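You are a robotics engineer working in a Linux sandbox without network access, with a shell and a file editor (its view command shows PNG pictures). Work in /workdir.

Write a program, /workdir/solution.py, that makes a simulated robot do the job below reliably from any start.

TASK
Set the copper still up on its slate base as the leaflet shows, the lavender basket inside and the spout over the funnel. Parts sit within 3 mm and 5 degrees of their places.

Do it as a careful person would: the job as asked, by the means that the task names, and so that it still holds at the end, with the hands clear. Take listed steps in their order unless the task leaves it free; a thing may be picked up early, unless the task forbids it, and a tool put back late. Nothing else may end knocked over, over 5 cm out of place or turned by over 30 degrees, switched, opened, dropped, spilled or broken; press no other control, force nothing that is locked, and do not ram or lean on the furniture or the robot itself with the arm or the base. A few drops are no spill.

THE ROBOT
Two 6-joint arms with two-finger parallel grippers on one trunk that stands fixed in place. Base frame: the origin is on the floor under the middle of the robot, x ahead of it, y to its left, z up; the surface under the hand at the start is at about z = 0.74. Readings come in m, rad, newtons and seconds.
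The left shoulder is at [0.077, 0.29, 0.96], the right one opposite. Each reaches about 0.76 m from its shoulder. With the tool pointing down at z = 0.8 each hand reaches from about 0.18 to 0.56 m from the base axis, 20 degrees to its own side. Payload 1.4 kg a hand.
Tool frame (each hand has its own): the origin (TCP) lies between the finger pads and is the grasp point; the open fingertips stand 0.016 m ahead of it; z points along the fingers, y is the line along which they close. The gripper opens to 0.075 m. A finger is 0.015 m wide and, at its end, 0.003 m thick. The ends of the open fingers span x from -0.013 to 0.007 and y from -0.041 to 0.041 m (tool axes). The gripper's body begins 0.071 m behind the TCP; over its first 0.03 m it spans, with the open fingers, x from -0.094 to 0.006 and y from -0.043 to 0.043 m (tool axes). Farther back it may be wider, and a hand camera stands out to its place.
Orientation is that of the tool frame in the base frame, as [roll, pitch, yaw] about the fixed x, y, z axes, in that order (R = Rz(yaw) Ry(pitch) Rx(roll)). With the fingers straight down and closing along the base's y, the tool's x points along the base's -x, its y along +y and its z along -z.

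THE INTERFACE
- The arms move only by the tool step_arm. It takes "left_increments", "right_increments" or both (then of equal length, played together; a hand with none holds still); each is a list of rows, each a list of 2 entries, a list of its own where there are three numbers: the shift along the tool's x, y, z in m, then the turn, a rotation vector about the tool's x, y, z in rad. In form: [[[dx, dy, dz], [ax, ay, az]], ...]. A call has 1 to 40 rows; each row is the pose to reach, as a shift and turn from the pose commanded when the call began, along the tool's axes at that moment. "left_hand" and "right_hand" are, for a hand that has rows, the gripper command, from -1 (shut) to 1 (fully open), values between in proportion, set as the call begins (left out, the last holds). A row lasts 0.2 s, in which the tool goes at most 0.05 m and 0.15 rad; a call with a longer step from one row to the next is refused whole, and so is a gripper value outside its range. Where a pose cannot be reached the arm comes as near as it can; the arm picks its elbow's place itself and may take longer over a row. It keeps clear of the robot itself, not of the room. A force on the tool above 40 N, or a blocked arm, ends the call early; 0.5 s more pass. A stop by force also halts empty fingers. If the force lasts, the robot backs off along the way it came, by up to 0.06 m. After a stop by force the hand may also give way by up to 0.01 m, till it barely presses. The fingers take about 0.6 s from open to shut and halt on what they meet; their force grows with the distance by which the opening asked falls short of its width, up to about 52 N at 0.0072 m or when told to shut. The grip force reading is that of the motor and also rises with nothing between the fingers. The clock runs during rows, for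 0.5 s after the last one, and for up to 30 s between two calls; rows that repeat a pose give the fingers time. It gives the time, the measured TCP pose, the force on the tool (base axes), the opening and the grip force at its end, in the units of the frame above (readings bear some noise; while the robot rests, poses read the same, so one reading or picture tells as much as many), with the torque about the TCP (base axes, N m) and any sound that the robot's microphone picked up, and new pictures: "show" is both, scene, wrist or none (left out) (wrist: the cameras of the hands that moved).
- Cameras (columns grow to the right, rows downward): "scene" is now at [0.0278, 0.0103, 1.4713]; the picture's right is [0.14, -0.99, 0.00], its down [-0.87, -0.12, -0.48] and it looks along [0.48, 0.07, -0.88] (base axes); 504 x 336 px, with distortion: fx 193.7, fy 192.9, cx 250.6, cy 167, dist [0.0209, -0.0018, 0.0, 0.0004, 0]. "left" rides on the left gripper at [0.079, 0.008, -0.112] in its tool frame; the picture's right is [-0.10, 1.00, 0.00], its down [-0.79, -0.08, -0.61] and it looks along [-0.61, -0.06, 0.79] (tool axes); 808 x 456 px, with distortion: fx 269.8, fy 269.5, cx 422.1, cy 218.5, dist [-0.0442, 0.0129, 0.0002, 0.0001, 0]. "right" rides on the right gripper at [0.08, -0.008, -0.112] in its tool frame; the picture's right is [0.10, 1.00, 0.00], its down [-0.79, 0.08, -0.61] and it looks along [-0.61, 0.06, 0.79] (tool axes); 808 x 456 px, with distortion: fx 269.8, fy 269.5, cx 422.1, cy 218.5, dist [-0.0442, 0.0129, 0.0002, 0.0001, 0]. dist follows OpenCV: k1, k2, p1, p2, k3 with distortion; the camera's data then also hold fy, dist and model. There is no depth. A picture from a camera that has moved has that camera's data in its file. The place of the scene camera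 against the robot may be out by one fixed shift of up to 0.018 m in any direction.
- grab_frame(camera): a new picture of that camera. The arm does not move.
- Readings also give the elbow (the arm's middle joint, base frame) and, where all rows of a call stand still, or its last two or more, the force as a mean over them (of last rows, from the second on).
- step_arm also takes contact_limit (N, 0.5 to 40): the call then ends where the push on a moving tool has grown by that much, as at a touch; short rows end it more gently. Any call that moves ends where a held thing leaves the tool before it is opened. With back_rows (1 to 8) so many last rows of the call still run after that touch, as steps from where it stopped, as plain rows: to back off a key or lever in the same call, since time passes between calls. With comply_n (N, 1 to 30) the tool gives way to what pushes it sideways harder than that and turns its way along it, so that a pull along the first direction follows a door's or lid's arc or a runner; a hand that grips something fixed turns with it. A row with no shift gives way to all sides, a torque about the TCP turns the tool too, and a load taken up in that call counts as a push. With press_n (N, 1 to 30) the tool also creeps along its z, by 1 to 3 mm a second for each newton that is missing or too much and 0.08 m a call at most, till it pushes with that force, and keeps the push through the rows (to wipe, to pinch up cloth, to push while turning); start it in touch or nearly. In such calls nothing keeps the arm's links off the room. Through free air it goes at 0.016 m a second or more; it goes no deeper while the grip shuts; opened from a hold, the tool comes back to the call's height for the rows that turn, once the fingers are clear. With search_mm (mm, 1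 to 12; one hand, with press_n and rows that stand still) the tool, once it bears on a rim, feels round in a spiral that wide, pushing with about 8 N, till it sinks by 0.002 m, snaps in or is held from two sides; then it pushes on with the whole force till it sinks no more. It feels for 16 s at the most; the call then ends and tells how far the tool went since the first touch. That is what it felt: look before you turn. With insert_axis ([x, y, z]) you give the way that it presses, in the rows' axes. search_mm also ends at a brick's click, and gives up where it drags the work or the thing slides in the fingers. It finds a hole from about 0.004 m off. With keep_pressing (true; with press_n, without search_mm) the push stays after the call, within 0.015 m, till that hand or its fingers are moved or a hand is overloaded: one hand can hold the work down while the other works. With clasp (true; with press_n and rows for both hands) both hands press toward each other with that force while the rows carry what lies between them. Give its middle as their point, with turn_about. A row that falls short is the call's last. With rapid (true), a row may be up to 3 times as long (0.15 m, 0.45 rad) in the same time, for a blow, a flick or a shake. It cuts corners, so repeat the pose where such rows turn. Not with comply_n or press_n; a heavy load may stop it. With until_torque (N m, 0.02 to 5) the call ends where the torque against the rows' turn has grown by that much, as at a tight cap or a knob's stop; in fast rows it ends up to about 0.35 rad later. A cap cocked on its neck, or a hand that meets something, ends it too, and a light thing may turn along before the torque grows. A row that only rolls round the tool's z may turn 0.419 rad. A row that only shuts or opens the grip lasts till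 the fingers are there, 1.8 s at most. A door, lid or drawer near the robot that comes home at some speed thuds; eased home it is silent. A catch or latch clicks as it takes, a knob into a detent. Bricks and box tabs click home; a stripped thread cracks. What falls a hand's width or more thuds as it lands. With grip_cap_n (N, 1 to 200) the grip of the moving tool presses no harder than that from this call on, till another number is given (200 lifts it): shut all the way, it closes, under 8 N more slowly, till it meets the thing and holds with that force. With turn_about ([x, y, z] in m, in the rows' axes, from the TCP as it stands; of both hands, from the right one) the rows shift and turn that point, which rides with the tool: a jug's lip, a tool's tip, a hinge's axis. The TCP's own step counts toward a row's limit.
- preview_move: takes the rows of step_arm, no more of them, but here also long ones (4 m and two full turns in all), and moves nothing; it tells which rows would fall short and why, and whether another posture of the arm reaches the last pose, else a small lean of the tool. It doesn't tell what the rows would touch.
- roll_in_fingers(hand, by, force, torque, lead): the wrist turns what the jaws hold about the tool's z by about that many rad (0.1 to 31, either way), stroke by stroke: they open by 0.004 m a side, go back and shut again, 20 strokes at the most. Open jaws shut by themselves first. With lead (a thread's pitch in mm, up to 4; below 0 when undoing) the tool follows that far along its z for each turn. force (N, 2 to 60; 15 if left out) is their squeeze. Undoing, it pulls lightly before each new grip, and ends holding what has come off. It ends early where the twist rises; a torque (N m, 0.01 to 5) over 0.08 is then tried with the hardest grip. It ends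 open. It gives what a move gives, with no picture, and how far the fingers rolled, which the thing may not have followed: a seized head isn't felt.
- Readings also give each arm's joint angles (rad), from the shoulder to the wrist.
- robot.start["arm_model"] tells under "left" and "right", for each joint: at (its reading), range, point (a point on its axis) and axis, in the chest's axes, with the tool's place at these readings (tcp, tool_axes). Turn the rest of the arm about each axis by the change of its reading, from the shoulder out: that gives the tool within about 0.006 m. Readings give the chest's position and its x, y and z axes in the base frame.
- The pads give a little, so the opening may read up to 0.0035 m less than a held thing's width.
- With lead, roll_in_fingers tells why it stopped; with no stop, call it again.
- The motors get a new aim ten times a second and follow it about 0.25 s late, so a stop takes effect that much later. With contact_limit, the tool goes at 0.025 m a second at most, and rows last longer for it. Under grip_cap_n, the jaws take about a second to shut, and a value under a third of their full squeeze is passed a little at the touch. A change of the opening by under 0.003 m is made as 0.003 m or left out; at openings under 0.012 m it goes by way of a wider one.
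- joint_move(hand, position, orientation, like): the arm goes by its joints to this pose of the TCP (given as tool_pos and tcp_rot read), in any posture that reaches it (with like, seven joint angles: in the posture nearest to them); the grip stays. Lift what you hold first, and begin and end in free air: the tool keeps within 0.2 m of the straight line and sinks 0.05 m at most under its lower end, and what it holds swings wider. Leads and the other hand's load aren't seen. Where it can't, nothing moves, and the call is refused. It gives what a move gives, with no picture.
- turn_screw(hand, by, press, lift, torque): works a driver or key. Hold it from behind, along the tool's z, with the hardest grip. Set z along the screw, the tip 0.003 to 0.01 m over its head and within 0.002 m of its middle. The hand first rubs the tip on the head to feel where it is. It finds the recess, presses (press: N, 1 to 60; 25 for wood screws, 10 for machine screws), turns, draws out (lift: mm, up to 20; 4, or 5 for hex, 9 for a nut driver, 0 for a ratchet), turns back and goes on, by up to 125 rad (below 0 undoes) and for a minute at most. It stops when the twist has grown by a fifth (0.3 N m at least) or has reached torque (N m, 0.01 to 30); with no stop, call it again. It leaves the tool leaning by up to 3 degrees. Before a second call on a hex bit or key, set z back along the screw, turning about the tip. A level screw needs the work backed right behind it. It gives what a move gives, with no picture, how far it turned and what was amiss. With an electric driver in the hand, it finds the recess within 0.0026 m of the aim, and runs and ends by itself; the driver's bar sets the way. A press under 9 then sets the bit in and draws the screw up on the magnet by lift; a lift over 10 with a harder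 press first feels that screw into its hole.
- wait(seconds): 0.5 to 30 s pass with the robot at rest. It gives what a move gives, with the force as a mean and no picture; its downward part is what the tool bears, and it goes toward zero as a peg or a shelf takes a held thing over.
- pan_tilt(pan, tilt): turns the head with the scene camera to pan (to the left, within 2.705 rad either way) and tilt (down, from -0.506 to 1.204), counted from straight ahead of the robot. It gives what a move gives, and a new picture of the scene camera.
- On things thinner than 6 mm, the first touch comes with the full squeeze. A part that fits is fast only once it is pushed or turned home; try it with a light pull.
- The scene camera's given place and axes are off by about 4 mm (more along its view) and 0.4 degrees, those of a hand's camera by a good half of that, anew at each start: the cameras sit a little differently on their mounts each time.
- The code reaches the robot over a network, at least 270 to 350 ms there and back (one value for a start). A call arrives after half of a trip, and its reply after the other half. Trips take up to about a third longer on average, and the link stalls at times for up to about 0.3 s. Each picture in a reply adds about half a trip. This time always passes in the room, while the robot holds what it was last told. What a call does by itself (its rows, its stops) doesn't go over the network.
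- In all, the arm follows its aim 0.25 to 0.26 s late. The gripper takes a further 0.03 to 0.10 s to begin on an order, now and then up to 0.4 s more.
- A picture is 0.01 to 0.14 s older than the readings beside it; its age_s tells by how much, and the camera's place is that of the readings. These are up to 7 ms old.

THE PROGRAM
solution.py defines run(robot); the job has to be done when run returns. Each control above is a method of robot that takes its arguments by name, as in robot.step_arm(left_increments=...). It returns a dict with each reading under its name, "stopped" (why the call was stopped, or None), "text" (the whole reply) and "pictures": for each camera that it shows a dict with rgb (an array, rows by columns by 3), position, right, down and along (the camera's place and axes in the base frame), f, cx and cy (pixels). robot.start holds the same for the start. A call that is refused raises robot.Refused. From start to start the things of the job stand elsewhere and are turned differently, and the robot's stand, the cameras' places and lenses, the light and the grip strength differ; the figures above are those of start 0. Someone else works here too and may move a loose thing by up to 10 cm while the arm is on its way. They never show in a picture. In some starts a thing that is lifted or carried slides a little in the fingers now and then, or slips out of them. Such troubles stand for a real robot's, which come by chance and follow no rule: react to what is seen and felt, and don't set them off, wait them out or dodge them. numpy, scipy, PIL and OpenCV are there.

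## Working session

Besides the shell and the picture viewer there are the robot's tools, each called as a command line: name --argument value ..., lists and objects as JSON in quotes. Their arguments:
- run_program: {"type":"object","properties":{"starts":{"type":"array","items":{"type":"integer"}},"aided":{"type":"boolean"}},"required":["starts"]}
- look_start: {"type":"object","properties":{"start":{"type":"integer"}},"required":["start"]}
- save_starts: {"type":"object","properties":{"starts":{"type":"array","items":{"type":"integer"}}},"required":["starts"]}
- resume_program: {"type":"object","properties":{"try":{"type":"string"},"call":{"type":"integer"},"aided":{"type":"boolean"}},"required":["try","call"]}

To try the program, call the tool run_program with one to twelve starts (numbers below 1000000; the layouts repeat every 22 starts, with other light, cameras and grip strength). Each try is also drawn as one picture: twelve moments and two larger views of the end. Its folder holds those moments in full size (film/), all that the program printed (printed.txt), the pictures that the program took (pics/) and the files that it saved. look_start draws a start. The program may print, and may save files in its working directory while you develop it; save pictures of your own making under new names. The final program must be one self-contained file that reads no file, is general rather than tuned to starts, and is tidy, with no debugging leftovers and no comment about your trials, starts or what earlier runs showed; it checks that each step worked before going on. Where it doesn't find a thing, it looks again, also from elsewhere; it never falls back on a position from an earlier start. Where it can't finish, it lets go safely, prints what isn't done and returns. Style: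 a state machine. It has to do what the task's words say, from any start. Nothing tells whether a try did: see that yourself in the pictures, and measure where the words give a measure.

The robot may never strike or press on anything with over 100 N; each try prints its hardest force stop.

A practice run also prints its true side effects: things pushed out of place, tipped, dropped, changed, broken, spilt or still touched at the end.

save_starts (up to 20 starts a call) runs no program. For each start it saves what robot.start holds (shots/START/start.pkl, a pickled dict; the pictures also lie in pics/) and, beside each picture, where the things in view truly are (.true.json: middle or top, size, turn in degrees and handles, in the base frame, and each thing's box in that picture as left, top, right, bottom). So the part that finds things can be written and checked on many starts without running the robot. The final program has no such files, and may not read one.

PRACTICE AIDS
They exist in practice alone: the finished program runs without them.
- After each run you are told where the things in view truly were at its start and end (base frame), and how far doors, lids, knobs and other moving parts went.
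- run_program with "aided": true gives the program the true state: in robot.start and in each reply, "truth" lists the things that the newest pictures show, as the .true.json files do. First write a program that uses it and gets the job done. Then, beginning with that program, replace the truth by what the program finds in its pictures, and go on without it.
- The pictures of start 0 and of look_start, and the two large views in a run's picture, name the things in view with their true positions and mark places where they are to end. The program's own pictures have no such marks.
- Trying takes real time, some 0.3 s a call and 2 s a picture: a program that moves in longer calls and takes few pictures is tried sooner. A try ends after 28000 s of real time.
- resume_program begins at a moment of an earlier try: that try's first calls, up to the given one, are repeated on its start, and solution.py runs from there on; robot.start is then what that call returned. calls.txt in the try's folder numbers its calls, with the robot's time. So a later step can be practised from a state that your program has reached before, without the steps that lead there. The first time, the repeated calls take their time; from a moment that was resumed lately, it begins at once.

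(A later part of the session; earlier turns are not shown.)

```bash
cd /workdir && cat src/80_job.py
```

```text
# ---------------------------------------------------------------- the job

SURVEY = {  # x, y, z of the tool, then yaw, pitch and roll in degrees
    "left": ((0.25, 0.45, 1.0, 10, 0, 5), (0.33, 0.28, 0.94, 15, -15, -5), (0.26, 0.04, 0.96, 35, -10, 30),
             (0.33, 0.08, 0.99, -30, 0, 0), (0.5, 0.07, 0.98, -25, 50, 100), (0.48, 0.22, 0.96, 50, 15, 65),
             (0.47, 0.31, 0.96, -75, -5, 40), (0.47, 0.45, 0.96, 20, 12, 0)),
    "right": ((0.28, -0.32, 1.0, 0, 0, 0), (0.29, -0.24, 0.95, 80, 20, 80), (0.33, -0.18, 0.93, -40, -25, -25),
              (0.26, -0.08, 0.97, 45, -5, 40), (0.47, -0.06, 0.94, 15, 10, 15), (0.46, -0.12, 0.95, 45, 55, -95),
              (0.44, -0.28, 0.95, 85, -15, -25), (0.53, -0.31, 0.94, -10, 10, -30))}
ANY_WAY, ASIDE = ("seat", "table", "air"), ("table",)


class Job:
    """The state machine. Each state is a method that gives the next one."""

    MOST_SETBACKS, MOST_LOOKS = 10, 14
    NEAR_ENOUGH, TRUE_ENOUGH = 2.2 * MM, 3.2 * DEG

    def __init__(self, robot):
        self.world = World()
        self.things = self.world.things
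        self.room = Room(self.world)
        self.planner = Planner(self.world, self.room)
        self.arms = {hand: Arm(robot, self.room, hand) for hand in HANDS}
        self.agenda = None
        self.setbacks = collections.Counter()
        self.missing = {}
        self.move = self.giver = self.last_view = None

    def run(self):
        state = self.survey
        while state is not None:
            state = self.enter(state)

    def enter(self, state):
        try:
            return state()
        except Trouble as trouble:
            print(f"{self.name}: {trouble}")
            self.setbacks[self.name] += 1
            if state in (self.grasp, self.lift, self.lower):
                self.planner.mishaps[self.arm.hand].append(self.arm.tool)
            return self.recover if self.setbacks[self.name] <= self.MOST_SETBACKS else self.give_up

    @property
    def name(self):
        return self.agenda[0][0] if self.agenda else "the still"

    @property
    def part(self):
        return self.things[self.name]

    @property
    def arm(self):
        return self.arms[self.move.hand]

    # ------------------------------------------------------------ seeing

    def observe(self, arm, retake=True):
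        """Fits an arm's new picture, and notes the things that are not where they were thought to be."""
        world = self.world
        view = self.last_view = arm.view()
        world.age()
        before, doubtful = world.snapshot(), {self.name} & set(world.known())
        for _ in range(2):
            world.restore(before, [view])
            sure = [name for name in world.known() if name not in doubtful]
            world.fit([view], sure, fingers=arm.held() is None, search=True)
            wrong = {name for name in sure if self.things[name].holder is None and misfits(world, view, name)}
            doubtful |= wrong
            if not wrong:
                break
        if retake and doubtful - {self.name}:
            world.restore(before)
            arm.stay(picture=True)
            return self.observe(arm, False)
        for name in sorted(doubtful):
            if not refit(world, view, name):
                self.missing[name] = world.in_room(self.things[name])[:3, 3]
        arm.calibration.play = view.play.copy()
        for each in self.arms.values():
            each.refresh()
        return view

    def look_at(self, places, weights, earlier=()):
        """Takes a picture of some weighted places, from elsewhere than the earlier views."""
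        options = []
        for arm in self.arms.values():
            if arm.hand != self.giver:
                with self.room.arms_parked([other(arm.hand)] if self.giver is None else []):
                    worth, tool = self.planner.lookout(arm.hand, places, weights, arm.gap, arm.load(), earlier)
                options.append((worth * (0.3 if arm.held() is not None else 1.0 if arm.parked() else 1.4), arm, tool))
        _, arm, tool = max(options, key=lambda option: option[0])
        if other(arm.hand) != self.giver:
            self.arms[other(arm.hand)].park()
        arm.travel(tool, picture=True)
        return self.observe(arm)

    def examine(self, names, earlier=()):
        """Takes another picture of some known parts."""
        places = np.vstack([apply(self.world.in_room(self.things[name]), MESHES[name].spheres[::4, :3]) for name in names])
        return self.look_at(places, np.ones(len(places)), earlier)

    def find(self, name, volume, views, rolls, heights=(TABLE_Z,), guesses=()):
        poses = itertools.chain(guesses, racked(self.world, name), candidates(volume, name, rolls, heights))
        if locate(self.world, views, name, poses):
            self.missing.pop(name, None)
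        return name not in self.missing

    def find_all(self, names, volume, views):
        for name in names:
            rolls = likely_rolls(name) if name in SMALL else [0.0]
            self.missing[name] = None
            if not self.find(name, volume, views, rolls):
                self.missing[name] = apply(next(candidates(volume, name, rolls)), MESHES[name].centre)
            elif name not in ("block", "pipe"):
                volume.barred |= volume.footprint(MESHES[name], self.things[name].pose)

    def map_table(self, views):
        """Finds the table's edges, the large parts, then the small ones between them, and what else stands there."""
        fit_afresh(self.world, views)
        views = [view for view in views if not misfits(self.world, view, "base")]
        volume = Volume(views)
        self.room.near_edge, self.room.right_edge = volume.table_edges()
        volume.keep_to_table(self.room.near_edge, self.room.right_edge)
        volume.barred |= volume.footprint(MESHES["base"], self.things["base"].pose)
        self.find_all(LARGE, volume, views)
        between = Volume(views, self.world.obstacles())
        between.on_table = volume.on_table
        between.barred = ndimage.binary_dilation(volume.large_things(self.world), iterations=2)
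        self.find_all(SMALL, between, views)
        fit_afresh(self.world, views)
        self.room.set_clutter(volume.clutter(volume.large_things(self.world)))
        for arm in self.arms.values():
            arm.refresh()

    def seek(self, name):
        """Looks for a thing round its last place, then wherever the table has not yet been seen well."""
        thing, views, last, volume = self.things[name], [], self.missing[name], Volume()
        thing.pose = thing.holder = None
        volume.keep_to_table(self.room.near_edge, self.room.right_edge)
        volume.barred = self.room.heights > Volume.LOW_CLUTTER
        places = np.vstack([self.room.open_places(), last])
        doubt = np.exp(-np.linalg.norm((places - last)[:, :2], axis=1) / 0.06) + 0.01
        at_seat = name in SEATS and np.linalg.norm((self.place(name)[:3, 3] - last)[:2]) < 0.1
        doubt[-1] += 8 * at_seat
        for _ in range(self.MOST_LOOKS):
            view = self.look_at(places, doubt, views)
            views.append(view)
            volume.add(view, self.world.obstacles(view))
            doubt *= 1 - 0.75 * np.sqrt(sharpness(view.camera, places)) * in_sight(view.eye, places, self.world.obstacles(view))
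            guesses = askew(name, self.place(name)) if at_seat and len(views) in (2, 4) else ()
            if len(views) % 2 == 0 and self.find(name, volume, views, likely_rolls(name), (TABLE_Z, TABLE_Z + 18 * MM), guesses):
                self.room.set_clutter(self.room.heights * (volume.barred | ~volume.footprint(thing.mesh, thing.pose, 25 * MM)))
                return
        raise Trouble(f"the {name} is nowhere to be seen")

    def seek_missing(self):
        while self.missing:
            self.seek(next(iter(self.missing)))

    # ------------------------------------------------------------ places

    def place(self, name):
        return self.things["base"].pose @ SEATS[name].pose

    def mouth(self, name):
        """The middle of a part's upper opening."""
        return apply(self.things[name].pose, MESHES[name].corners[:, 2].max() * Z)

    def seat_for(self, goal):
        """The part's place, shifted to suit what carries it, and with the goal's turn if that is free."""
        ideal, support = self.place(self.name), SEATS[self.name].support
        R = ideal[:3, :3] @ rot_z(nearest_like_spin(self.name, heading(goal[:3, 0]) - heading(ideal[:3, 0])))
        if support == "base":
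            return pose(R, ideal[:3, 3])
        mouth = self.mouth(support)
        if self.name == "pipe":
            far = self.mouth("pot")
            R = rot_z(heading(far - mouth))
            return pose(R, (*((mouth + far) / 2 - 0.07 * R[:, 0])[:2], ideal[2, 3]))
        way = (ideal[:3, 3] - mouth)[:2]
        return pose(R, (*mouth[:2] + way * min(1, 0.6 * MM / (np.linalg.norm(way) + 1e-9)), ideal[2, 3]))

    def sits_right(self, name, grace=0.0):
        thing = self.things[name]
        if thing.pose is None or thing.holder is not None or name in self.missing:
            return False
        off = inverse(self.place(name)) @ thing.pose
        yaw = heading(off[:3, 0])
        angle = max(angle_between(off[:3, 2], Z), abs(wrap(yaw - nearest_like_spin(name, yaw))))
        middle = thing.mesh.centre * (name == "pipe", 0, 1)
        return np.linalg.norm(apply(off, middle) - middle) < self.NEAR_ENOUGH * (1 + grace) and angle < self.TRUE_ENOUGH * (1 + grace)

    def done(self):
        return [name for name in SEATS if self.agenda is not None and (name, ANY_WAY) not in self.agenda]

    def disturbed(self):
        """The parts that were seated and no longer seem to be."""
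        return [name for name in self.done() if not self.sits_right(name, 0.5 + 0.12 * self.setbacks[name])]

    def headroom(self, M, least):
        """The rise, from a least one on, at which the part at a pose is free of all around it."""
        for rise in least + np.arange(0, 60, 5) * MM:
            points = apply(shift(z=rise) @ M, self.part.mesh.spheres[:, :3])
            if self.room.distances(points, 0, [self.name]).min() > 11 * MM:
                return rise
        return least

    def farthest_back(self, arm, tool, gap):
        """The pose straight back from a grasp that gives the best overview, if the arm can get there."""
        stops = tool @ pose(p=-np.arange(STANDOFF, 0.12, 0.012)[:, None] * Z)
        free = self.room.clearances(arm.hand, stops, gap, [self.name])[:, 1:].min(1) > 8 * MM
        free &= arm.calibration.solve(stops)[1] > 0.06
        return stops[max(np.cumprod(free).sum() - 1, 0)]

    # ------------------------------------------------------------ states

    def survey(self):
        """Pictures the table from both hands, calibrates the arms and finds everything."""
        views = []
        for arm in self.arms.values():
            arm.swing(PARK[arm.hand])
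        for aside in (0.0, 0.03):
            for arm in self.arms.values():
                for x, y, z, *angles in SURVEY[arm.hand]:
                    with contextlib.suppress(Trouble):
                        arm.swing(pose(pointing_down(*np.radians(angles)), (x - aside, y + aside, z + aside)), picture=True)
                        views.append(arm.view())
                arm.swing(PARK[arm.hand])
            if locate_base(self.world, views):
                self.map_table(views)
                return self.take_stock
        raise Trouble("the slate base is nowhere to be seen")

    def take_stock(self):
        """Finds what the survey missed, and notes the parts that have to be brought out before the still is built."""
        self.seek_missing()
        self.agenda = [(name, ANY_WAY) for name in SEATS]
        for name in SEATS:
            self.things[name].pose = levelled(name, self.things[name].pose)
            step = self.planner.time_to_fetch(name)
            if step is not None:
                self.agenda.insert(self.agenda.index((step, ANY_WAY)), (name, ASIDE))
        return self.plan

    def plan(self):
        """Chooses the next move."""
        self.seek_missing()
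        if self.giver is None and self.disturbed():
            return self.go_back
        if not self.agenda:
            return self.inspect
        ways = self.agenda[0][1] if self.giver is None else ANY_WAY[:2]
        if ways == ANY_WAY and self.sits_right(self.name):
            self.agenda.pop(0)
            return self.plan
        self.part.pose = levelled(self.name, self.part.pose)
        self.move = self.planner.choose(self.name, self.place(self.name), ways, self.giver)
        if self.move is not None:
            return self.approach
        if ways == ASIDE and not self.sits_right(self.name, 3):
            self.agenda.pop(0)
            return self.plan
        self.examine([self.name])
        raise Trouble("no grasp is within reach")

    def approach(self):
        """Comes up to the part in two stages, with a picture at each."""
        arm, grasp, planned = self.arm, self.move.grasp, self.part.pose
        if self.giver is None:
            self.arms[other(arm.hand)].park()
        arm.travel(self.farthest_back(arm, planned @ grasp["tool"], grasp["gap"]), grasp["gap"], picture=True)
        for near in (False, True):
            if near:
                arm.line(self.part.pose @ grasp["tool"] @ back(STANDOFF), 18 * MM, rest=2, picture=True)
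            self.observe(arm)
            corners = self.part.mesh.corners
            moved = np.linalg.norm(apply(self.part.pose, corners) - apply(planned, corners), axis=1).max()
            if self.missing or moved > 7 * MM:
                raise Trouble("things are not as they were")
        return self.grasp

    def grasp(self):
        arm, grasp = self.arm, self.move.grasp
        goal = self.part.pose @ grasp["tool"]
        arm.line(goal, start=goal @ back(STANDOFF - 6 * MM))
        arm.home_in(goal, 1.0 * MM, FINGERTIP, 2)
        if np.linalg.norm(arm.miss(goal, FINGERTIP)) > 3.5 * MM:
            raise Trouble("the fingers met something")
        arm.grip(0.0)
        if not self.gripping(grasp["width"]):
            raise Trouble(f"the fingers shut to {arm.gap / MM:.0f} mm")
        M = inverse(arm.tool) @ self.part.pose
        M[1, 3] -= apply(M, grasp["point"])[1]
        self.world.put(self.name, M, np.r_[np.array([1, 0.6, 1]) * MM, np.array([1.5, 2.5, 1.5]) * DEG], arm.hand, grasp["point"])
        arm.refresh()
        return self.lift

    def gripping(self, width):
        return max(width - 4.5 * MM, 1.5 * MM) < self.arm.gap < width + 3.5 * MM

    def lift(self):
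        """Frees the part: from the other hand, or straight up from where it stood."""
        arm = self.arm
        if self.giver is not None:
            giver, self.giver = self.arms[self.giver], None
            giver.grip(giver.gap + 18 * MM)
            giver.line(giver.tool @ back(STANDOFF))
            giver.park()
        else:
            arm.line(shift(z=self.headroom(self.world.in_room(self.part), 28 * MM)) @ arm.tool)
        return self.carry

    def carry(self):
        """Brings the part over its goal and looks at both."""
        arm = self.arm
        for _ in range(3):
            if not self.gripping(self.move.grasp["width"]):
                raise Trouble("the part has left the fingers")
            grasp = self.move.grasp.copy()
            grasp["tool"] = inverse(self.part.pose)
            move = self.planner.outlet(arm.hand, self.name, grasp, self.move.goal, self.move.onto)
            if move is None:
                raise Trouble("the part can't be set down as it is held")
            self.move = move
            rise = {"seat": self.headroom(move.goal, SEATS[self.name].depth + 12 * MM), "table": 22 * MM, "air": 0}[move.onto]
            arm.travel(shift(z=rise) @ move.goal @ grasp["tool"], picture=True)
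            self.observe(arm)
            if self.missing:
                raise Trouble("things are not as they were")
            slid = self.part.pose @ grasp["tool"]
            if np.linalg.norm(turn_vector(slid[:3, :3])) < 6 * DEG:
                break
        return self.offer if self.move.onto == "air" else self.lower

    def offer(self):
        """Holds the part still for the other hand."""
        self.giver = self.move.hand
        self.world.put(self.name, self.world.in_room(self.part), np.repeat([1.5 * MM, 1 * DEG], 3), about=self.move.grasp["point"])
        self.arm.refresh()
        return self.plan

    def lower(self):
        """Lets the part straight down till it rests."""
        arm, onto_seat = self.arm, self.move.onto == "seat"
        goal = self.seat_for(self.move.goal) if onto_seat else self.move.goal
        tool, foot = goal @ inverse(self.part.pose), self.part.pose[:3, 3]
        start = shift(z=max(arm.miss(tool, foot)[2], 0)) @ tool
        entry = shift(z=(SEATS[self.name].depth if onto_seat else 0) + 4 * MM) @ tool
        arm.line(shift(z=3 * MM) @ entry, start=start)
        arm.line(entry)
        arm.home_in(entry, (0.9 if onto_seat else 2) * MM, foot, 4)
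        for push in (0.8 * MM, 4 * MM):
            arm.line(shift(z=-push) @ tool, 6 * MM, free=False)
            height = arm.miss(tool, foot)[2]
            if height < 1.8 * MM:
                break
        if onto_seat and height > min(0.6 * SEATS[self.name].depth, 7 * MM):
            raise Trouble(f"it stays {height / MM:.0f} mm above its seat")
        return self.release

    def release(self):
        arm, gap = self.arm, self.move.grasp["gap"]
        arm.relax()
        M = self.world.in_room(self.part)
        arm.grip(gap)
        if self.move.onto == "seat":
            tip = (2.5 if self.name == "funnel" else 0.5) * DEG
            seated = pose(rot_z(heading(M[:3, 0])), (self.seat_for(M)[:3, 3] + (*M[:2, 3], self.place(self.name)[2, 3])) / 2)
            self.world.put(self.name, seated, [1.1 * MM, 1.1 * MM, 0.5 * MM, tip, tip, 1.5 * DEG])
        else:
            self.world.put(self.name, M, np.repeat([2 * MM, 3 * DEG], 3), about=self.part.mesh.centre)
        arm.refresh()
        arm.line(self.farthest_back(arm, arm.tool, gap), 14 * MM, rest=2, picture=True)
        self.observe(arm)
        return self.check

    def check(self):
        """Goes on if the part sits in its place, or lies where it was to wait."""
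        if self.move.onto == "seat":
            grace = 0.12 * self.setbacks[self.name]
            if not self.sits_right(self.name, grace) and not self.missing:
                self.examine([self.name], [self.last_view])
            if not self.sits_right(self.name, grace):
                raise Trouble("it does not sit in its place")
        if self.move.onto == "seat" or self.agenda[0][1] == ASIDE:
            self.agenda.pop(0)
        else:
            self.setbacks[self.name] += 1
        return self.plan

    def go_back(self):
        """Looks again at a disturbed part, and if it is off, has all that covers it taken off and put on again."""
        chain = self.disturbed()[:1]
        self.examine(chain, [self.last_view])
        if chain[0] not in self.disturbed() or self.missing:
            return self.plan
        while SEATS[chain[-1]].cover in self.done():
            chain.append(SEATS[chain[-1]].cover)
        self.agenda[:0] = [(name, ASIDE) for name in chain[:0:-1] if self.sits_right(name, 4)] + [(name, ANY_WAY) for name in chain]
        self.setbacks[chain[0]] += 1
        raise Trouble(f"the {chain[0]} has left its place")

    def recover(self):
        """Gets the hands free and the picture of things right again after a setback."""
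        if self.agenda is None:
            return self.give_up if self.room.heights is None else self.take_stock
        arm = self.arm if self.move is not None else None
        if arm is not None and arm.held() is not None:
            if self.gripping(self.move.grasp["width"]):
                arm.relax()
                arm.line(shift(z=self.headroom(self.world.in_room(self.part), 0)) @ arm.tool)
                self.missing.pop(self.name, None)
                self.seek_missing()
                return self.carry
            self.missing[self.name] = apply(self.world.in_room(self.part), self.part.mesh.centre)
            self.part.pose = self.part.holder = None
            arm.refresh()
        if arm is not None and arm.hand != self.giver:
            arm.relax()
            arm.grip(self.move.grasp["gap"])
            if self.room.clearances(arm.hand, arm.tool[None], arm.gap).min() < 12 * MM:
                arm.line(arm.tool @ back(STANDOFF), rest=2, picture=True)
                self.observe(arm)
        return self.plan

    def inspect(self):
        """Looks the finished still over, and takes the hands away."""
        self.examine(["funnel", "flask"], [self.last_view])
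        if self.missing or self.disturbed():
            return self.plan
        for arm in self.arms.values():
            arm.park()
        print("The still is set up.")
        return None

    def give_up(self):
        """Sets down what is in the hand, takes the hands away and tells what is left."""
        for arm in self.arms.values():
            with contextlib.suppress(Trouble):
                if arm.held() is not None:
                    self.missing.clear()
                    self.move = self.move._replace(goal=None, onto="table")
                    for state in (self.carry, self.lower):
                        state()
            with contextlib.suppress(Trouble):
                if arm.held() is not None or arm.hand == self.giver:
                    arm.grip(FULL_GAP)
                    arm.line(arm.tool @ back(STANDOFF))
                arm.park()
        print("Not done: " + ", ".join(name for name in SEATS if name not in self.done() or name in self.disturbed()))


def nearest_like_spin(name, yaw):
    """Of the turns about its axis that leave a part the same, the nearest to a yaw."""
    period = np.pi / 2 if "stand" in name else 2 * np.pi
    return yaw if name in ROUND else period * np.round(yaw / period)


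def run(robot):
    Job(robot).run()
```

```bash
cd /workdir && cat src/60_room.py src/65_plan.py
```

```text
# ---------------------------------------------------------------- room for the arms

def finger_spheres():
    """Rows of x, y, z and radius that fill the finger on the +y side of a shut hand."""
    levels, fronts, thicknesses, backs = np.transpose([(z, b[0], c[1], d) for z, _, b, c, d in FINGER_SECTIONS])
    rows, z = [], levels[-1] - 1.4
    while z > -55:
        front, radius, back = (np.interp(z, levels, row) for row in (fronts, thicknesses / 2, backs))
        count = int((front - back) / max(1.9 * radius, 4)) + 1
        rows += [(x, radius, z, radius) for x in np.linspace(back + radius, front - radius, count)]
        z -= max(1.5 * radius, 4)
    return np.array(rows) * MM


FINGER_SPHERES = finger_spheres()
HAND_SPHERES = MM * np.array(
    [(x, y, z, 18) for x in (-82, -55, -28, -2) for y in (-32, -11, 11, 32) for z in (-75, -92)]
    + [(-44, 0, z, 38) for z in (-115, -145, -175, -200)] + [(83, 0, -120, 30), (52, 0, -120, 20), (22, 0, -115, 20)])
LINK_SPHERES = {3: MM * np.array([(0, 0, z, 50) for z in (0, 37, 74)]),
                2: MM * np.array([(0, 0, 0, 58)] + [(-60, 0, z, 52) for z in (10, 60, 110, 160, 205)]),
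                1: MM * np.array([(0, 0, z, 58) for z in (130, 200)])}
FAR = 60 * MM
PARK = {"left": pose(pointing_down(35 * DEG, 12 * DEG), (0.245, 0.45, 1.02)),
        "right": pose(pointing_down(0, 12 * DEG), (0.27, -0.32, 1.03))}


def finger_points(gaps, spheres=FINGER_SPHERES):
    """In the tool frame, for each gap: the centres of both fingers' spheres; and their radii."""
    one = spheres[:, :3] + np.multiply.outer(np.asarray(gaps) / 2, Y)[..., None, :]
    return np.concatenate([one, one * (1, -1, 1)], -2), np.tile(spheres[:, 3], 2)


def body(calibration, tools, gaps, load=None, rough=False):
    """An arm as spheres at each of many tool poses: centres, radii, and how many are of the fingers and the load."""
    fingers, radii = finger_points(gaps, FINGER_SPHERES[::4] + (0, 0, 0, 1.5 * MM) if rough else FINGER_SPHERES)
    if load is not None:
        fingers = np.concatenate([fingers, np.broadcast_to(load[:, :3], (len(tools), len(load), 3))], 1)
        radii = np.r_[radii, load[:, 3]]
    frames = link_frames(calibration.hand, calibration.solve(tools)[0])
    centres = [apply(tools, fingers), apply(tools, HAND_SPHERES[:, :3])]
    centres += [apply(calibration.seat() @ frames[k], spheres[:, :3]) for k, spheres in LINK_SPHERES.items()]
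    others = [spheres[:, 3] for spheres in (HAND_SPHERES, *LINK_SPHERES.values())]
    return np.concatenate(centres, 1), np.concatenate([radii, *others]), len(radii)


def other(hand):
    return HANDS[1 - HANDS.index(hand)]


class Room:
    """What an arm has to keep clear of: table, wall, its stand, clutter, the known things and the other arm."""

    DECK_FRONT, DECK_TOP = 0.157, 0.802
    POSTS = ((0.0, 0.0, 1.6), (0.06, 0.3, 0.97), (0.06, -0.3, 0.97))

    def __init__(self, world):
        self.world = world
        self.near_edge, self.right_edge = 0.15, -0.25
        self.clutter = self.heights = None
        self.bodies = {}

    def set_clutter(self, heights):
        self.heights = heights
        cells = np.argwhere(heights[::2, ::2, None] > np.arange(0, 0.3, 2 * Volume.CELL)) * 2 * Volume.CELL
        self.clutter = Field(cells + (*TABLE_AREA[0], TABLE_Z), 2 * Volume.CELL, FAR) if len(cells) else None

    def open_places(self):
        """Points just over the table, all over the part of it that is free of tall things."""
        cells = np.argwhere(self.heights[::8, ::8] <= Volume.LOW_CLUTTER) * 8 * Volume.CELL + TABLE_AREA[0]
        cells = cells[(cells > (self.near_edge, self.right_edge)).all(1) & (cells[:, 0] < 0.72)]
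        return np.column_stack([cells, np.full(len(cells), TABLE_Z + 25 * MM)])

    def set_arm(self, hand, tool, gap, load=None):
        centres, radii, _ = body(self.world.arms[hand], tool[None], [gap], load)
        self.bodies[hand] = np.float32(centres[0]), np.float32(radii)

    @contextlib.contextmanager
    def arms_parked(self, hands=HANDS):
        actual = dict(self.bodies)
        for hand in hands:
            self.set_arm(hand, PARK[hand], 0.0)
        try:
            yield
        finally:
            self.bodies = actual

    def distances(self, points, radii, skip=(), beside=None):
        """From spheres to all but the table and the things to skip; beside names an arm that is in the way."""
        points, radii = np.float32(points), np.broadcast_to(np.float32(radii), points.shape[:-1])
        x, y, z = np.moveaxis(points, -1, 0)
        distance = np.minimum(y - min(-0.48, self.right_edge - 0.18), FAR + radii)
        distance = np.minimum(distance, np.hypot(np.maximum(x - self.DECK_FRONT, 0), np.maximum(z - self.DECK_TOP, 0)))
        for a, b, top in self.POSTS:
            distance = np.minimum(distance, np.maximum(np.hypot(x - a, y - b) - 0.05, z - top))
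        if self.clutter is not None:
            distance = np.minimum(distance, self.clutter(points) - 3 * MM)
        for thing in self.world.things.values():
            if thing.pose is not None and thing.holder is None and thing.name not in skip:
                corners = apply(thing.pose, thing.mesh.corners)
                near = within_box(points, distance, corners.min(0), corners.max(0))
                found = thing.mesh.distance(apply(inverse(thing.pose), points[near]))
                distance[near] = np.minimum(distance[near], found)
        if beside in self.bodies:
            centres, sizes = self.bodies[beside]
            near = within_box(points, distance, (centres - sizes[:, None]).min(0), (centres + sizes[:, None]).max(0))
            for group in (sizes < 6 * MM, (sizes >= 6 * MM) & (sizes < 25 * MM), sizes >= 25 * MM):
                found, k = cKDTree(centres[group]).query(points[near])
                distance[near] = np.minimum(distance[near], found - sizes[group][k])
        return distance - radii

    def clearances(self, hand, tools, gaps, skip=(), load=None, rough=False):
        """For each tool pose: fingers to the table, fingers and load to all else, the rest of the arm to all."""
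        centres, radii, count = body(self.world.arms[hand], tools, np.broadcast_to(gaps, len(tools)), load, rough)
        height, distance = centres[..., 2] - radii - TABLE_Z, self.distances(centres, radii, skip, other(hand))
        return np.column_stack([height[:, :count].min(1), distance[:, :count].min(1),
                                np.minimum(height, distance)[:, count:].min(1)])

    def path(self, hand, start, goal, gap, load=None, skip=()):
        """Tool poses from start to goal with the clearance at each, or None. A load is carried low."""
        best = None
        for lanes in ((4,) if load is not None else (0, 4)):
            tools, ends = self.lattice(hand, start, goal, lanes)
            shape, tools = tools.shape[:3], tools.reshape(-1, 4, 4)
            margin, clearance = self.world.arms[hand].solve(tools)[1], np.full(len(tools), -1.0)
            reached = margin > min(0.04, *margin[ends] - 0.01)
            clearance[reached] = self.clearances(hand, tools[reached], gap, skip, load, rough=True).min(1)
            wanted = 40 * MM if load is None else 28 * MM
            toll = 1 + 30 * np.maximum(1 - clearance / wanted, 0) ** 3 + 20 * np.maximum(0.2 - margin, 0)
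            if load is not None:
                toll += 12 * (tools[:, 2, 3] - tools[:, 2, 3].min())
            least = min(8 * MM, *clearance[ends] - 1.5 * MM)
            route = cheapest_route(tools, np.where(reached & (clearance > least), toll, np.inf), shape, *ends)
            if route is not None:
                best = smoothed(tools[route]), clearance[route]
                if clearance[route].min() > min(20 * MM, *clearance[ends] - 3 * MM):
                    break
        return best

    def lattice(self, hand, start, goal, lanes):
        """Tool poses by progress, lane and height between two poses, and the indices of these two."""
        calibration, (a, b) = self.world.arms[hand], (start[:3, 3], goal[:3, 3])
        q0, q1 = calibration.solve(np.array([start, goal]))[0]
        count = int(max(np.linalg.norm((b - a)[:2]) / 0.016, np.abs(q1 - q0).max() / 0.12)) + 3
        progress = np.linspace(0, 1, count)[:, None]
        R = (calibration.seat() @ forward(hand, q0 + progress * (q1 - q0)))[:, :3, :3]
        low, high = sorted((a[2], b[2]))
        heights = np.r_[np.linspace(low, high, int((high - low) / 0.018) + 2), np.arange(high + 0.016, max(high + 0.1, 1.13), 0.018)]
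        aside = np.arange(-lanes, lanes + 1)[:, None] * 0.028 * unit(np.cross(Z, b - a + 1e-6 * X))
        places = ((a + progress * (b - a))[:, None] + aside)[:, :, None] * (1, 1, 0) + heights[:, None] * Z
        ends = [(k, lanes, np.abs(heights - z).argmin()) for k, z in ((0, a[2]), (count - 1, b[2]))]
        return pose(R[:, None, None], places), np.ravel_multi_index(np.transpose(ends), places.shape[:3])


def within_box(points, reach, low, high):
    outside = np.maximum(np.abs(points - np.float32(high + low) / 2) - np.float32(high - low) / 2, 0)
    return np.square(outside) @ np.ones(3, np.float32) < np.square(np.maximum(reach, 1e-3))


def cheapest_route(tools, toll, shape, first, last):
    """The indices of the cheapest way through a lattice of poses, or None."""
    cells = np.argwhere(np.isfinite(toll).reshape(shape))
    sources, targets = [], []
    for step in itertools.product((0, 1), (-1, 0, 1), (-1, 0, 1)):
        inside = ((cells + step >= 0) & (cells + step < shape)).all(1) & any(step)
        sources.append(np.ravel_multi_index(cells[inside].T, shape))
        targets.append(np.ravel_multi_index((cells[inside] + step).T, shape))
    i, j = np.concatenate(sources), np.concatenate(targets)
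    length = np.linalg.norm(tools[i, :3] * (0.05, 0.05, 0.05, 1) - tools[j, :3] * (0.05, 0.05, 0.05, 1), axis=(1, 2))
    cost = (length + 1e-6) * (toll[i] + toll[j])
    graph = sparse.csr_matrix((cost[np.isfinite(cost)], (i[np.isfinite(cost)], j[np.isfinite(cost)])), (len(toll),) * 2)
    before, route = sparse.csgraph.dijkstra(graph, indices=first, return_predecessors=True)[1], [last]
    while route[-1] != first:
        route.append(before[route[-1]])
        if route[-1] < 0:
            return None
    return route[::-1]


def smoothed(tools):
    tools = tools.copy()
    tools[1:-1, :3, 3] = (tools[:-2, :3, 3] + 3 * tools[1:-1, :3, 3] + tools[2:, :3, 3]) / 5
    return tools
# ---------------------------------------------------------------- grasps and moves

SPINS = np.arange(0, 360, 15) * DEG
FINGERTIP = np.array([-1.5, 0, 14.8]) * MM
FULL_GAP = 75 * MM
STANDOFF = 38 * MM
GRASP = np.dtype([("tool", float, (4, 4)), ("point", float, 3), ("width", float), ("gap", float), ("cost", float),
                  ("kind", int)])
Move = collections.namedtuple("Move", "cost hand grasp goal onto")


def back(distance):
    return shift(z=-distance)


def band(frames, width, depths, tilts, cost=0.0, square=0, rooms=(9, 5)):
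    """Grasps across a width (mm), closing along the y of each frame; the tips pass its origin by a depth.

    They lean from its z by the tilts (degrees); those that lean by `square` are the surest.
    """
    rows = []
    for depth, tilt, room in itertools.product(depths, tilts, rooms):
        row = np.zeros(len(frames), GRASP)
        row["tool"] = frames @ pose(rot_y(np.pi - tilt * DEG)) @ shift(*depth * MM * Z - FINGERTIP)
        row["point"], row["width"], row["gap"] = frames[:, :3, 3], width * MM, min((width + 2 * room) * MM, FULL_GAP)
        row["cost"] = cost + ((abs(tilt) - square) / 30) ** 2 + (max(depths) - depth) / 2
        rows.append(row)
    return rows


def around(z, width, depths, cost=0.0, most=100, square=0):
    return band(shift(z=z * MM) @ pose(rot_z(SPINS)), width, depths, range(-most, most + 1, 10), cost, square)


def hoop(radius, z):
    return [row for side in (1, -1) for row in band(
        pose(rot_z(SPINS)) @ pose(rot_z(side * np.pi / 2), (radius * MM, 0, z * MM)), 4.1, (10,), range(-40, 41, 10))]


def along_pipe():
    slope, rows = np.arctan2(19.1, 133), []
    for x, half in itertools.product((42, 62, 88, 114), (0, SPINS[1] / 2)):
        frames = pose(rot_y(np.pi / 2 + slope), (x * MM, 0, (25 - (x - 7) * np.tan(slope)) * MM)) @ pose(rot_z(SPINS + half))
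        rows += band(frames, 12, (9, 6.5, 4), (-115, -90, -65, 65, 90, 115), ((x - 62) / 40) ** 2, 90, (9, 5, 3))
    for x, z in ((0, 2.5), (140, -22.5)):
        rows += band(shift(x * MM, 0, z * MM) @ pose(rot_z(SPINS)), 20.6, (6,), range(-140, 141, 20), 14, 90)
    return rows


BANDS = {"burner": lambda: around(17, 49.8, (4.5, 3)), "wide stand": lambda: hoop(48.15, 53.5),
         "boiler": lambda: around(70, 57.6, (6, 4.5, 3)), "basket": lambda: around(50.5, 13.8, (7, 5)),
         "dome": lambda: around(73.5, 23, (7.5, 5)), "flask": lambda: around(23, 44, (8, 6)) + around(49, 23, (5,), 1),
         "funnel": lambda: around(29.5, 40.4, (7, 5)), "tall stand": lambda: hoop(38.15, 83.5),
         "pot": lambda: around(79, 23, (10, 6)), "pipe": along_pipe,
         "thermometer": lambda: around(45, 11.8, (5, 3.5), most=130, square=60)}


def tightness(clearance, usual, least):
    return np.where(clearance > least, np.square(usual / np.maximum(clearance, least)), np.inf)


@functools.cache
def grasps(name):
    """A table of grasps with a column for each spin. Those of one kind differ only in depth and opening."""
    table = np.array(BANDS[name]())
    tools, distance = table["tool"].reshape(-1, 4, 4), MESHES[name].distance
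    fingers, radii = finger_points(table["gap"].ravel())
    near = np.min([(distance(apply(tools @ back(d), fingers)) - radii).min(1) for d in (0, 8 * MM, 16 * MM)], 0)
    far = (distance(apply(tools, HAND_SPHERES[:, :3])) - HAND_SPHERES[:, 3]).min(1)
    table["cost"] += (tightness(near, 3.5 * MM, 1.2 * MM) + tightness(far, 6 * MM, 2 * MM)).reshape(table.shape)
    places = np.column_stack([tools[:, :3, :3].reshape(-1, 9), table["point"].reshape(-1, 3)]).round(3) + 0.0
    table["kind"] = np.unique(places, axis=0, return_inverse=True)[1].reshape(table.shape)
    return table[np.isfinite(table["cost"]).any(1)]


def alike_spins(name):
    """Which spins of a grasp are the same by the part's symmetry."""
    period = 1 if name in ROUND else len(SPINS) // 4 if "stand" in name else len(SPINS)
    return np.subtract.outer(np.arange(len(SPINS)), np.arange(len(SPINS))) % period == 0


def above_table(tools, gaps):
    fingers, radii = finger_points(gaps, FINGER_SPHERES[::4])
    return (((apply(tools, fingers)[..., 2] - radii).min(-1) > TABLE_Z)
            & ((apply(tools, HAND_SPHERES[:, :3])[..., 2] - HAND_SPHERES[:, 3]).min(-1) > TABLE_Z))


class Planner:
    """Chooses hand and grasp. Where one grasp can't serve both ends, the part goes by the table or the other hand."""

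    STOPOVER_COST = 8.0

    def __init__(self, world, room):
        self.world, self.room = world, room
        self.random = np.random.default_rng(0)
        self.mishaps = {hand: [] for hand in HANDS}

    def strain(self, hand, tools):
        """The cost of reaching tool poses, with the ways to them and up from them, and of earlier mishaps there."""
        stops = (tools, tools @ back(STANDOFF), shift(z=50 * MM) @ tools)
        margin = np.min([self.world.arms[hand].solve(M)[1] for M in stops], 0)
        cost = np.where(margin > 0.05, np.square(np.maximum(0.3 - margin, 0) / 0.12), np.inf)
        for M in self.mishaps[hand]:
            cost += 3 * np.exp(-np.square((tools - M)[..., :3, :] / (0.7, 0.7, 0.7, 0.04)).sum((-1, -2)))
        return cost

    def rate(self, hand, name, M, table):
        """For each grasp of a table, the cost of holding the part so at the pose M."""
        tools = M @ table["tool"]
        cost = np.where(np.isfinite(table["cost"]) & above_table(tools, table["gap"]), self.strain(hand, tools), np.inf)
        least = np.full(cost.shape + (3,), np.inf)
        for rise, retreat in ((0, 0), (0, 15 * MM), (0, STANDOFF), (25 * MM, 0), (50 * MM, 0)):
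            left = np.isfinite(cost) & (least[..., 1:].min(-1) > MM)
            if left.any():
                stops = shift(z=rise) @ tools[left] @ back(retreat)
                least[left] = np.minimum(least[left], self.room.clearances(hand, stops, table["gap"][left], [name]))
        return (cost + tightness(least[..., 0] + 2 * MM, 4 * MM, 2.5 * MM) + tightness(least[..., 1], 4 * MM, 1.5 * MM)
                + tightness(least[..., 2], 12 * MM, 3 * MM))

    def direct(self, hand, name, seat, pick, put):
        table, solve = grasps(name), self.world.arms[hand].solve
        q0, q1 = (solve(M @ table["tool"])[0] for M in (self.world.things[name].pose, seat))
        cost = (table["cost"] + pick)[:, :, None] + put[:, None] + np.where(alike_spins(name), 0, np.inf)
        cost += 0.3 * np.abs(q0[:, :, None] - q1[:, None])[..., 3:].sum(-1)
        kind, i, j = np.unravel_index(cost.argmin(), cost.shape)
        return Move(cost[kind, i, j], hand, table[kind, i], seat @ pose(rot_z(SPINS[j] - SPINS[i])), "seat")

    @contextlib.contextmanager
    def built_up_to(self, step):
        """Imagines the parts before a step of the leaflet in their seats."""
        things = self.world.things
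        loose = {name: things[name].pose for name in list(SEATS)[:list(SEATS).index(step)]}
        for name in loose:
            things[name].pose = things["base"].pose @ SEATS[name].pose
        try:
            yield
        finally:
            for name, M in loose.items():
                things[name].pose = M

    def time_to_fetch(self, name):
        """The step before which a part has to be brought out, as the still would be in the way later; or None."""
        def cost(step):
            """The mean of the three best grasps at a step; a missing one counts as a poor one."""
            with self.built_up_to(step), self.room.arms_parked():
                costs = np.min([table["cost"] + self.rate(hand, name, M, table) for hand in HANDS], 0).ravel()
            return np.r_[np.minimum(costs[cheapest(costs, 3, table["kind"].ravel())], 40), 20, 20, 20][:3].mean() + 20 * np.isinf(costs).all()

        table, M = grasps(name), self.world.things[name].pose
        steps, at_its_turn = list(SEATS)[:list(SEATS).index(name)], cost(name)
        if at_its_turn < self.STOPOVER_COST or not steps:
            return None
        costs = np.array([cost(step) for step in steps])
        return steps[np.flatnonzero(costs <= costs.min() + 1)[-1]] if costs.min() < at_its_turn - self.STOPOVER_COST else None

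    def choose(self, name, seat, ways, giver=None):
        """The best next move of a part onto its seat, the table or into the air; or None."""
        hands = [hand for hand in HANDS if hand != giver]
        table, M = grasps(name), self.world.things[name].pose
        with self.room.arms_parked(hands):
            picks = {hand: self.rate(hand, name, M, table) for hand in hands}
        with self.built_up_to(name), self.room.arms_parked():
            puts = {hand: self.rate(hand, name, seat, table) for hand in HANDS}
        moves = [self.direct(hand, name, seat, picks[hand], puts[hand]) for hand in hands if "seat" in ways]
        if all(move.cost > 2 * self.STOPOVER_COST for move in moves):
            firsts = {hand: (table["cost"] + picks[hand]).ravel() for hand in hands}
            seconds = {hand: (table["cost"] + np.where(alike_spins(name), puts[hand][:, None], np.inf).min(-1)).ravel()
                       for hand in HANDS}
            handed_on = {hand: np.minimum(cost, table["cost"].ravel() + 3 * self.STOPOVER_COST) for hand, cost in seconds.items()}
            for onto, poses, costs in self.stopovers(name):
                if onto in ways and len(poses):
                    rest = handed_on if (name, onto) == ("pipe", "table") else seconds
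                    with self.room.arms_parked():
                        moves += self.by_way_of(name, onto, poses, costs, firsts, rest)
        return min((move for move in moves if np.isfinite(move.cost)), key=lambda move: move.cost, default=None)

    def stopovers(self, name):
        """Sets of poses, each alike but for place and yaw, in which a part can wait for a new grasp; with costs."""
        mesh, random = MESHES[name], self.random
        rests = [("table", roll, TABLE_Z) for roll in resting_rolls(name)[:2 if name in ("pipe", "funnel") else 1]]
        if name == "pipe":
            rests += [("table", 72 * DEG, TABLE_Z), ("table", -72 * DEG, TABLE_Z)]
            rests += itertools.product(["air"], np.array([0, 30, -30, 60, -60]) * DEG, (0.85, 0.94))
        for onto, roll, height in rests:
            x, y, yaw = random.uniform((0.2, -0.4, 0), (0.58, 0.5, 2 * np.pi), (3000 if onto == "table" else 600, 3)).T
            poses = pose(rot_z(yaw), np.column_stack([x, y, 0 * x])) @ lying(mesh, rot_x(roll), height)
            points = apply(poses, mesh.spheres[::3, :3])
            free = self.room.distances(points, 0, [name]).min(1)
            if onto == "table":
                free = np.minimum(free, (points[..., :2] - (self.room.near_edge, self.room.right_edge)).min((1, 2)))
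            cost = tightness(free, 35 * MM, 15 * MM)
            chosen = cheapest(cost + random.uniform(0, 6, len(cost)), 400)
            yield onto, poses[chosen], cost[chosen]

    def by_way_of(self, name, onto, poses, costs, firsts, seconds):
        """Moves to the best of some stopover poses, each with the cost of the whole way to the seat."""
        table, moves = grasps(name).ravel(), []
        level = above_table(poses[0] @ table["tool"], table["gap"])
        for giver, taker in itertools.product(firsts, seconds):
            a, b = (cheapest(np.where(level, cost, np.inf), 70, table["kind"]) for cost in (firsts[giver], seconds[taker]))
            if not len(a) or not len(b) or (onto == "air" and giver == taker):
                continue
            first = costs[:, None] + firsts[giver][a] + self.strain(giver, poses[:, None] @ table["tool"][a])
            second = seconds[taker][b] + self.strain(taker, poses[:, None] @ table["tool"][b])
            crowding = hands_crowding(table[a], table[b]) if onto == "air" else np.zeros((len(a), len(b)))
            second = (np.float32(second)[:, None] + np.float32(crowding)).min(-1)
            k, i = np.unravel_index(cheapest((first + second).ravel(), 120), first.shape)
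            if not len(k):
                continue
            first = costs[k] + firsts[giver][a[i]] + self.rate(giver, name, poses[k], table[a[i]])
            for n in cheapest(first + second[k, i], 5, k):
                M, grasp, parked = poses[k[n]], table[a[i[n]]], dict(self.room.bodies)
                if onto == "air":
                    self.room.set_arm(giver, M @ grasp["tool"], grasp["gap"])
                with self.built_up_to(name):
                    rest = (seconds[taker][b] + self.rate(taker, name, M, table[b])).min()
                self.room.bodies = parked
                moves.append(Move(first[n] + rest + self.STOPOVER_COST, giver, grasp, M, onto))
        return moves

    def outlet(self, hand, name, grasp, goal, onto):
        """Where a held part can go with the grasp as it now is: its goal, a like seat, else the table; or None."""
        options = [] if goal is None else [(onto, goal[None], 0.0)]
        if onto == "seat":
            options.append((onto, goal @ pose(rot_z(SPINS[alike_spins(name)[0]])), 3.0))
        for way, poses, costs in itertools.chain(options, (entry for entry in self.stopovers(name) if entry[0] == "table")):
            costs = costs + self.rate(hand, name, poses, np.repeat(grasp[None], len(poses)))
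            if np.isfinite(costs).any():
                return Move(costs.min(), hand, grasp, poses[costs.argmin()], way)
        return None

    def lookout(self, hand, places, weights, gap, load, earlier):
        """The worth of a hand's best free view of some weighted places, away from earlier views; and the tool's pose."""
        yaw, pitch, roll, distance = self.random.uniform((-2.2, -0.2, -1.9, 0.08), (2.2, 1.1, 1.9, 0.3), (1500, 4)).T
        targets = places[self.random.choice(len(places), len(yaw), p=weights / weights.sum())]
        tools = pose(pointing_down(yaw, pitch, roll), targets) @ pose(p=-distance[:, None] * Z)
        tools = np.concatenate([tools[self.world.arms[hand].solve(tools)[1] > 0.15], PARK[hand][None]])
        cameras = tools @ MOUNT[hand]
        worth = sharpness(cameras, places) * weights
        worth /= 1 + tightness(self.room.clearances(hand, tools, gap, load=load, rough=True).min(1), 20 * MM, 30 * MM)[:, None]
        for view in earlier:
            worth *= 1 - np.exp(-np.square((cameras[:, :3, 3] - view.eye) / 0.12).sum(1, keepdims=True))
        best = np.argsort(-worth.sum(1))[:20]
        worth = [worth[k] @ in_sight(cameras[k, :3, 3], places, self.world.obstacles()) for k in best]
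        return max(worth), tools[best[np.argmax(worth)]]


def sharpness(cameras, places):
    """From 0 to 1: how well hand cameras at poses show each of some places."""
    x, y, z = np.moveaxis(apply(inverse(cameras), places), -1, 0)
    framed = (np.abs(x) < 1.3 * z) & (np.abs(y) < 0.72 * z) & ((y < -0.12 * z) | (np.abs(x) > 0.7 * z))
    return framed * np.minimum(0.2 ** 2 / (x * x + y * y + z * z), 1)


def cheapest(costs, count, kinds=None):
    """The indices of the lowest finite costs, only one of each kind."""
    order = np.argsort(costs, kind="stable")
    if kinds is not None:
        order = order[np.sort(np.unique(kinds[order], return_index=True)[1])]
    return order[np.isfinite(costs[order])][:count]


def hands_crowding(firsts, seconds):
    """The cost of two hands holding one part at once, for each pair of grasps."""
    def spheres(table):
        fingers, radii = finger_points(table["gap"], FINGER_SPHERES[::6])
        solid = np.vstack([HAND_SPHERES[:32:2], HAND_SPHERES[32:], (*-HAND, 50 * MM)])
        return np.concatenate([apply(table["tool"], fingers), apply(table["tool"], solid[:, :3])], 1), np.r_[radii, solid[:, 3]]

    (a, radii), (b, _) = spheres(firsts), spheres(seconds)
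    gaps = [(cdist(b.reshape(-1, 3), one) - radii).min(1).reshape(b.shape[:2]) - radii for one in a]
    return tightness(np.min(gaps, -1), 25 * MM, 10 * MM)


# ---------------------------------------------------------------- the leaflet

def on_base(ring, height, yaw=0):
    return pose(rot_z(yaw * DEG), (ring * MM, 0, height * MM))


Seat = collections.namedtuple("Seat", "pose support depth cover")
SEATS = {  # in the leaflet's order: the pose on the base, what carries the part, how deep it enters, and what goes over it
    "burner": Seat(on_base(WIDE_RING, 18), "base", 8 * MM, "wide stand"),
    "wide stand": Seat(on_base(WIDE_RING, 18, 45), "base", 8 * MM, "boiler"),
    "boiler": Seat(on_base(WIDE_RING, 70), "wide stand", 8 * MM, "basket"),
    "basket": Seat(on_base(WIDE_RING, 113.3), "boiler", 34 * MM, "dome"),
    "dome": Seat(on_base(WIDE_RING, 132), "boiler", 16 * MM, "pipe"),
    "flask": Seat(on_base(SMALL_RING, 18), "base", 8 * MM, "funnel"),
    "funnel": Seat(on_base(SMALL_RING, 59.6), "flask", 14.4 * MM, "pot"),
    "tall stand": Seat(on_base(MIDDLE_RING, 18, 45), "base", 8 * MM, "pot"),
    "pot": Seat(on_base(MIDDLE_RING, 100), "tall stand", 8 * MM, "pipe"),
    "pipe": Seat(on_base(WIDE_RING, 215), "dome", 13 * MM, "thermometer"),
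    "thermometer": Seat(on_base(WIDE_RING, 241), "pipe", 14 * MM, None)}
```

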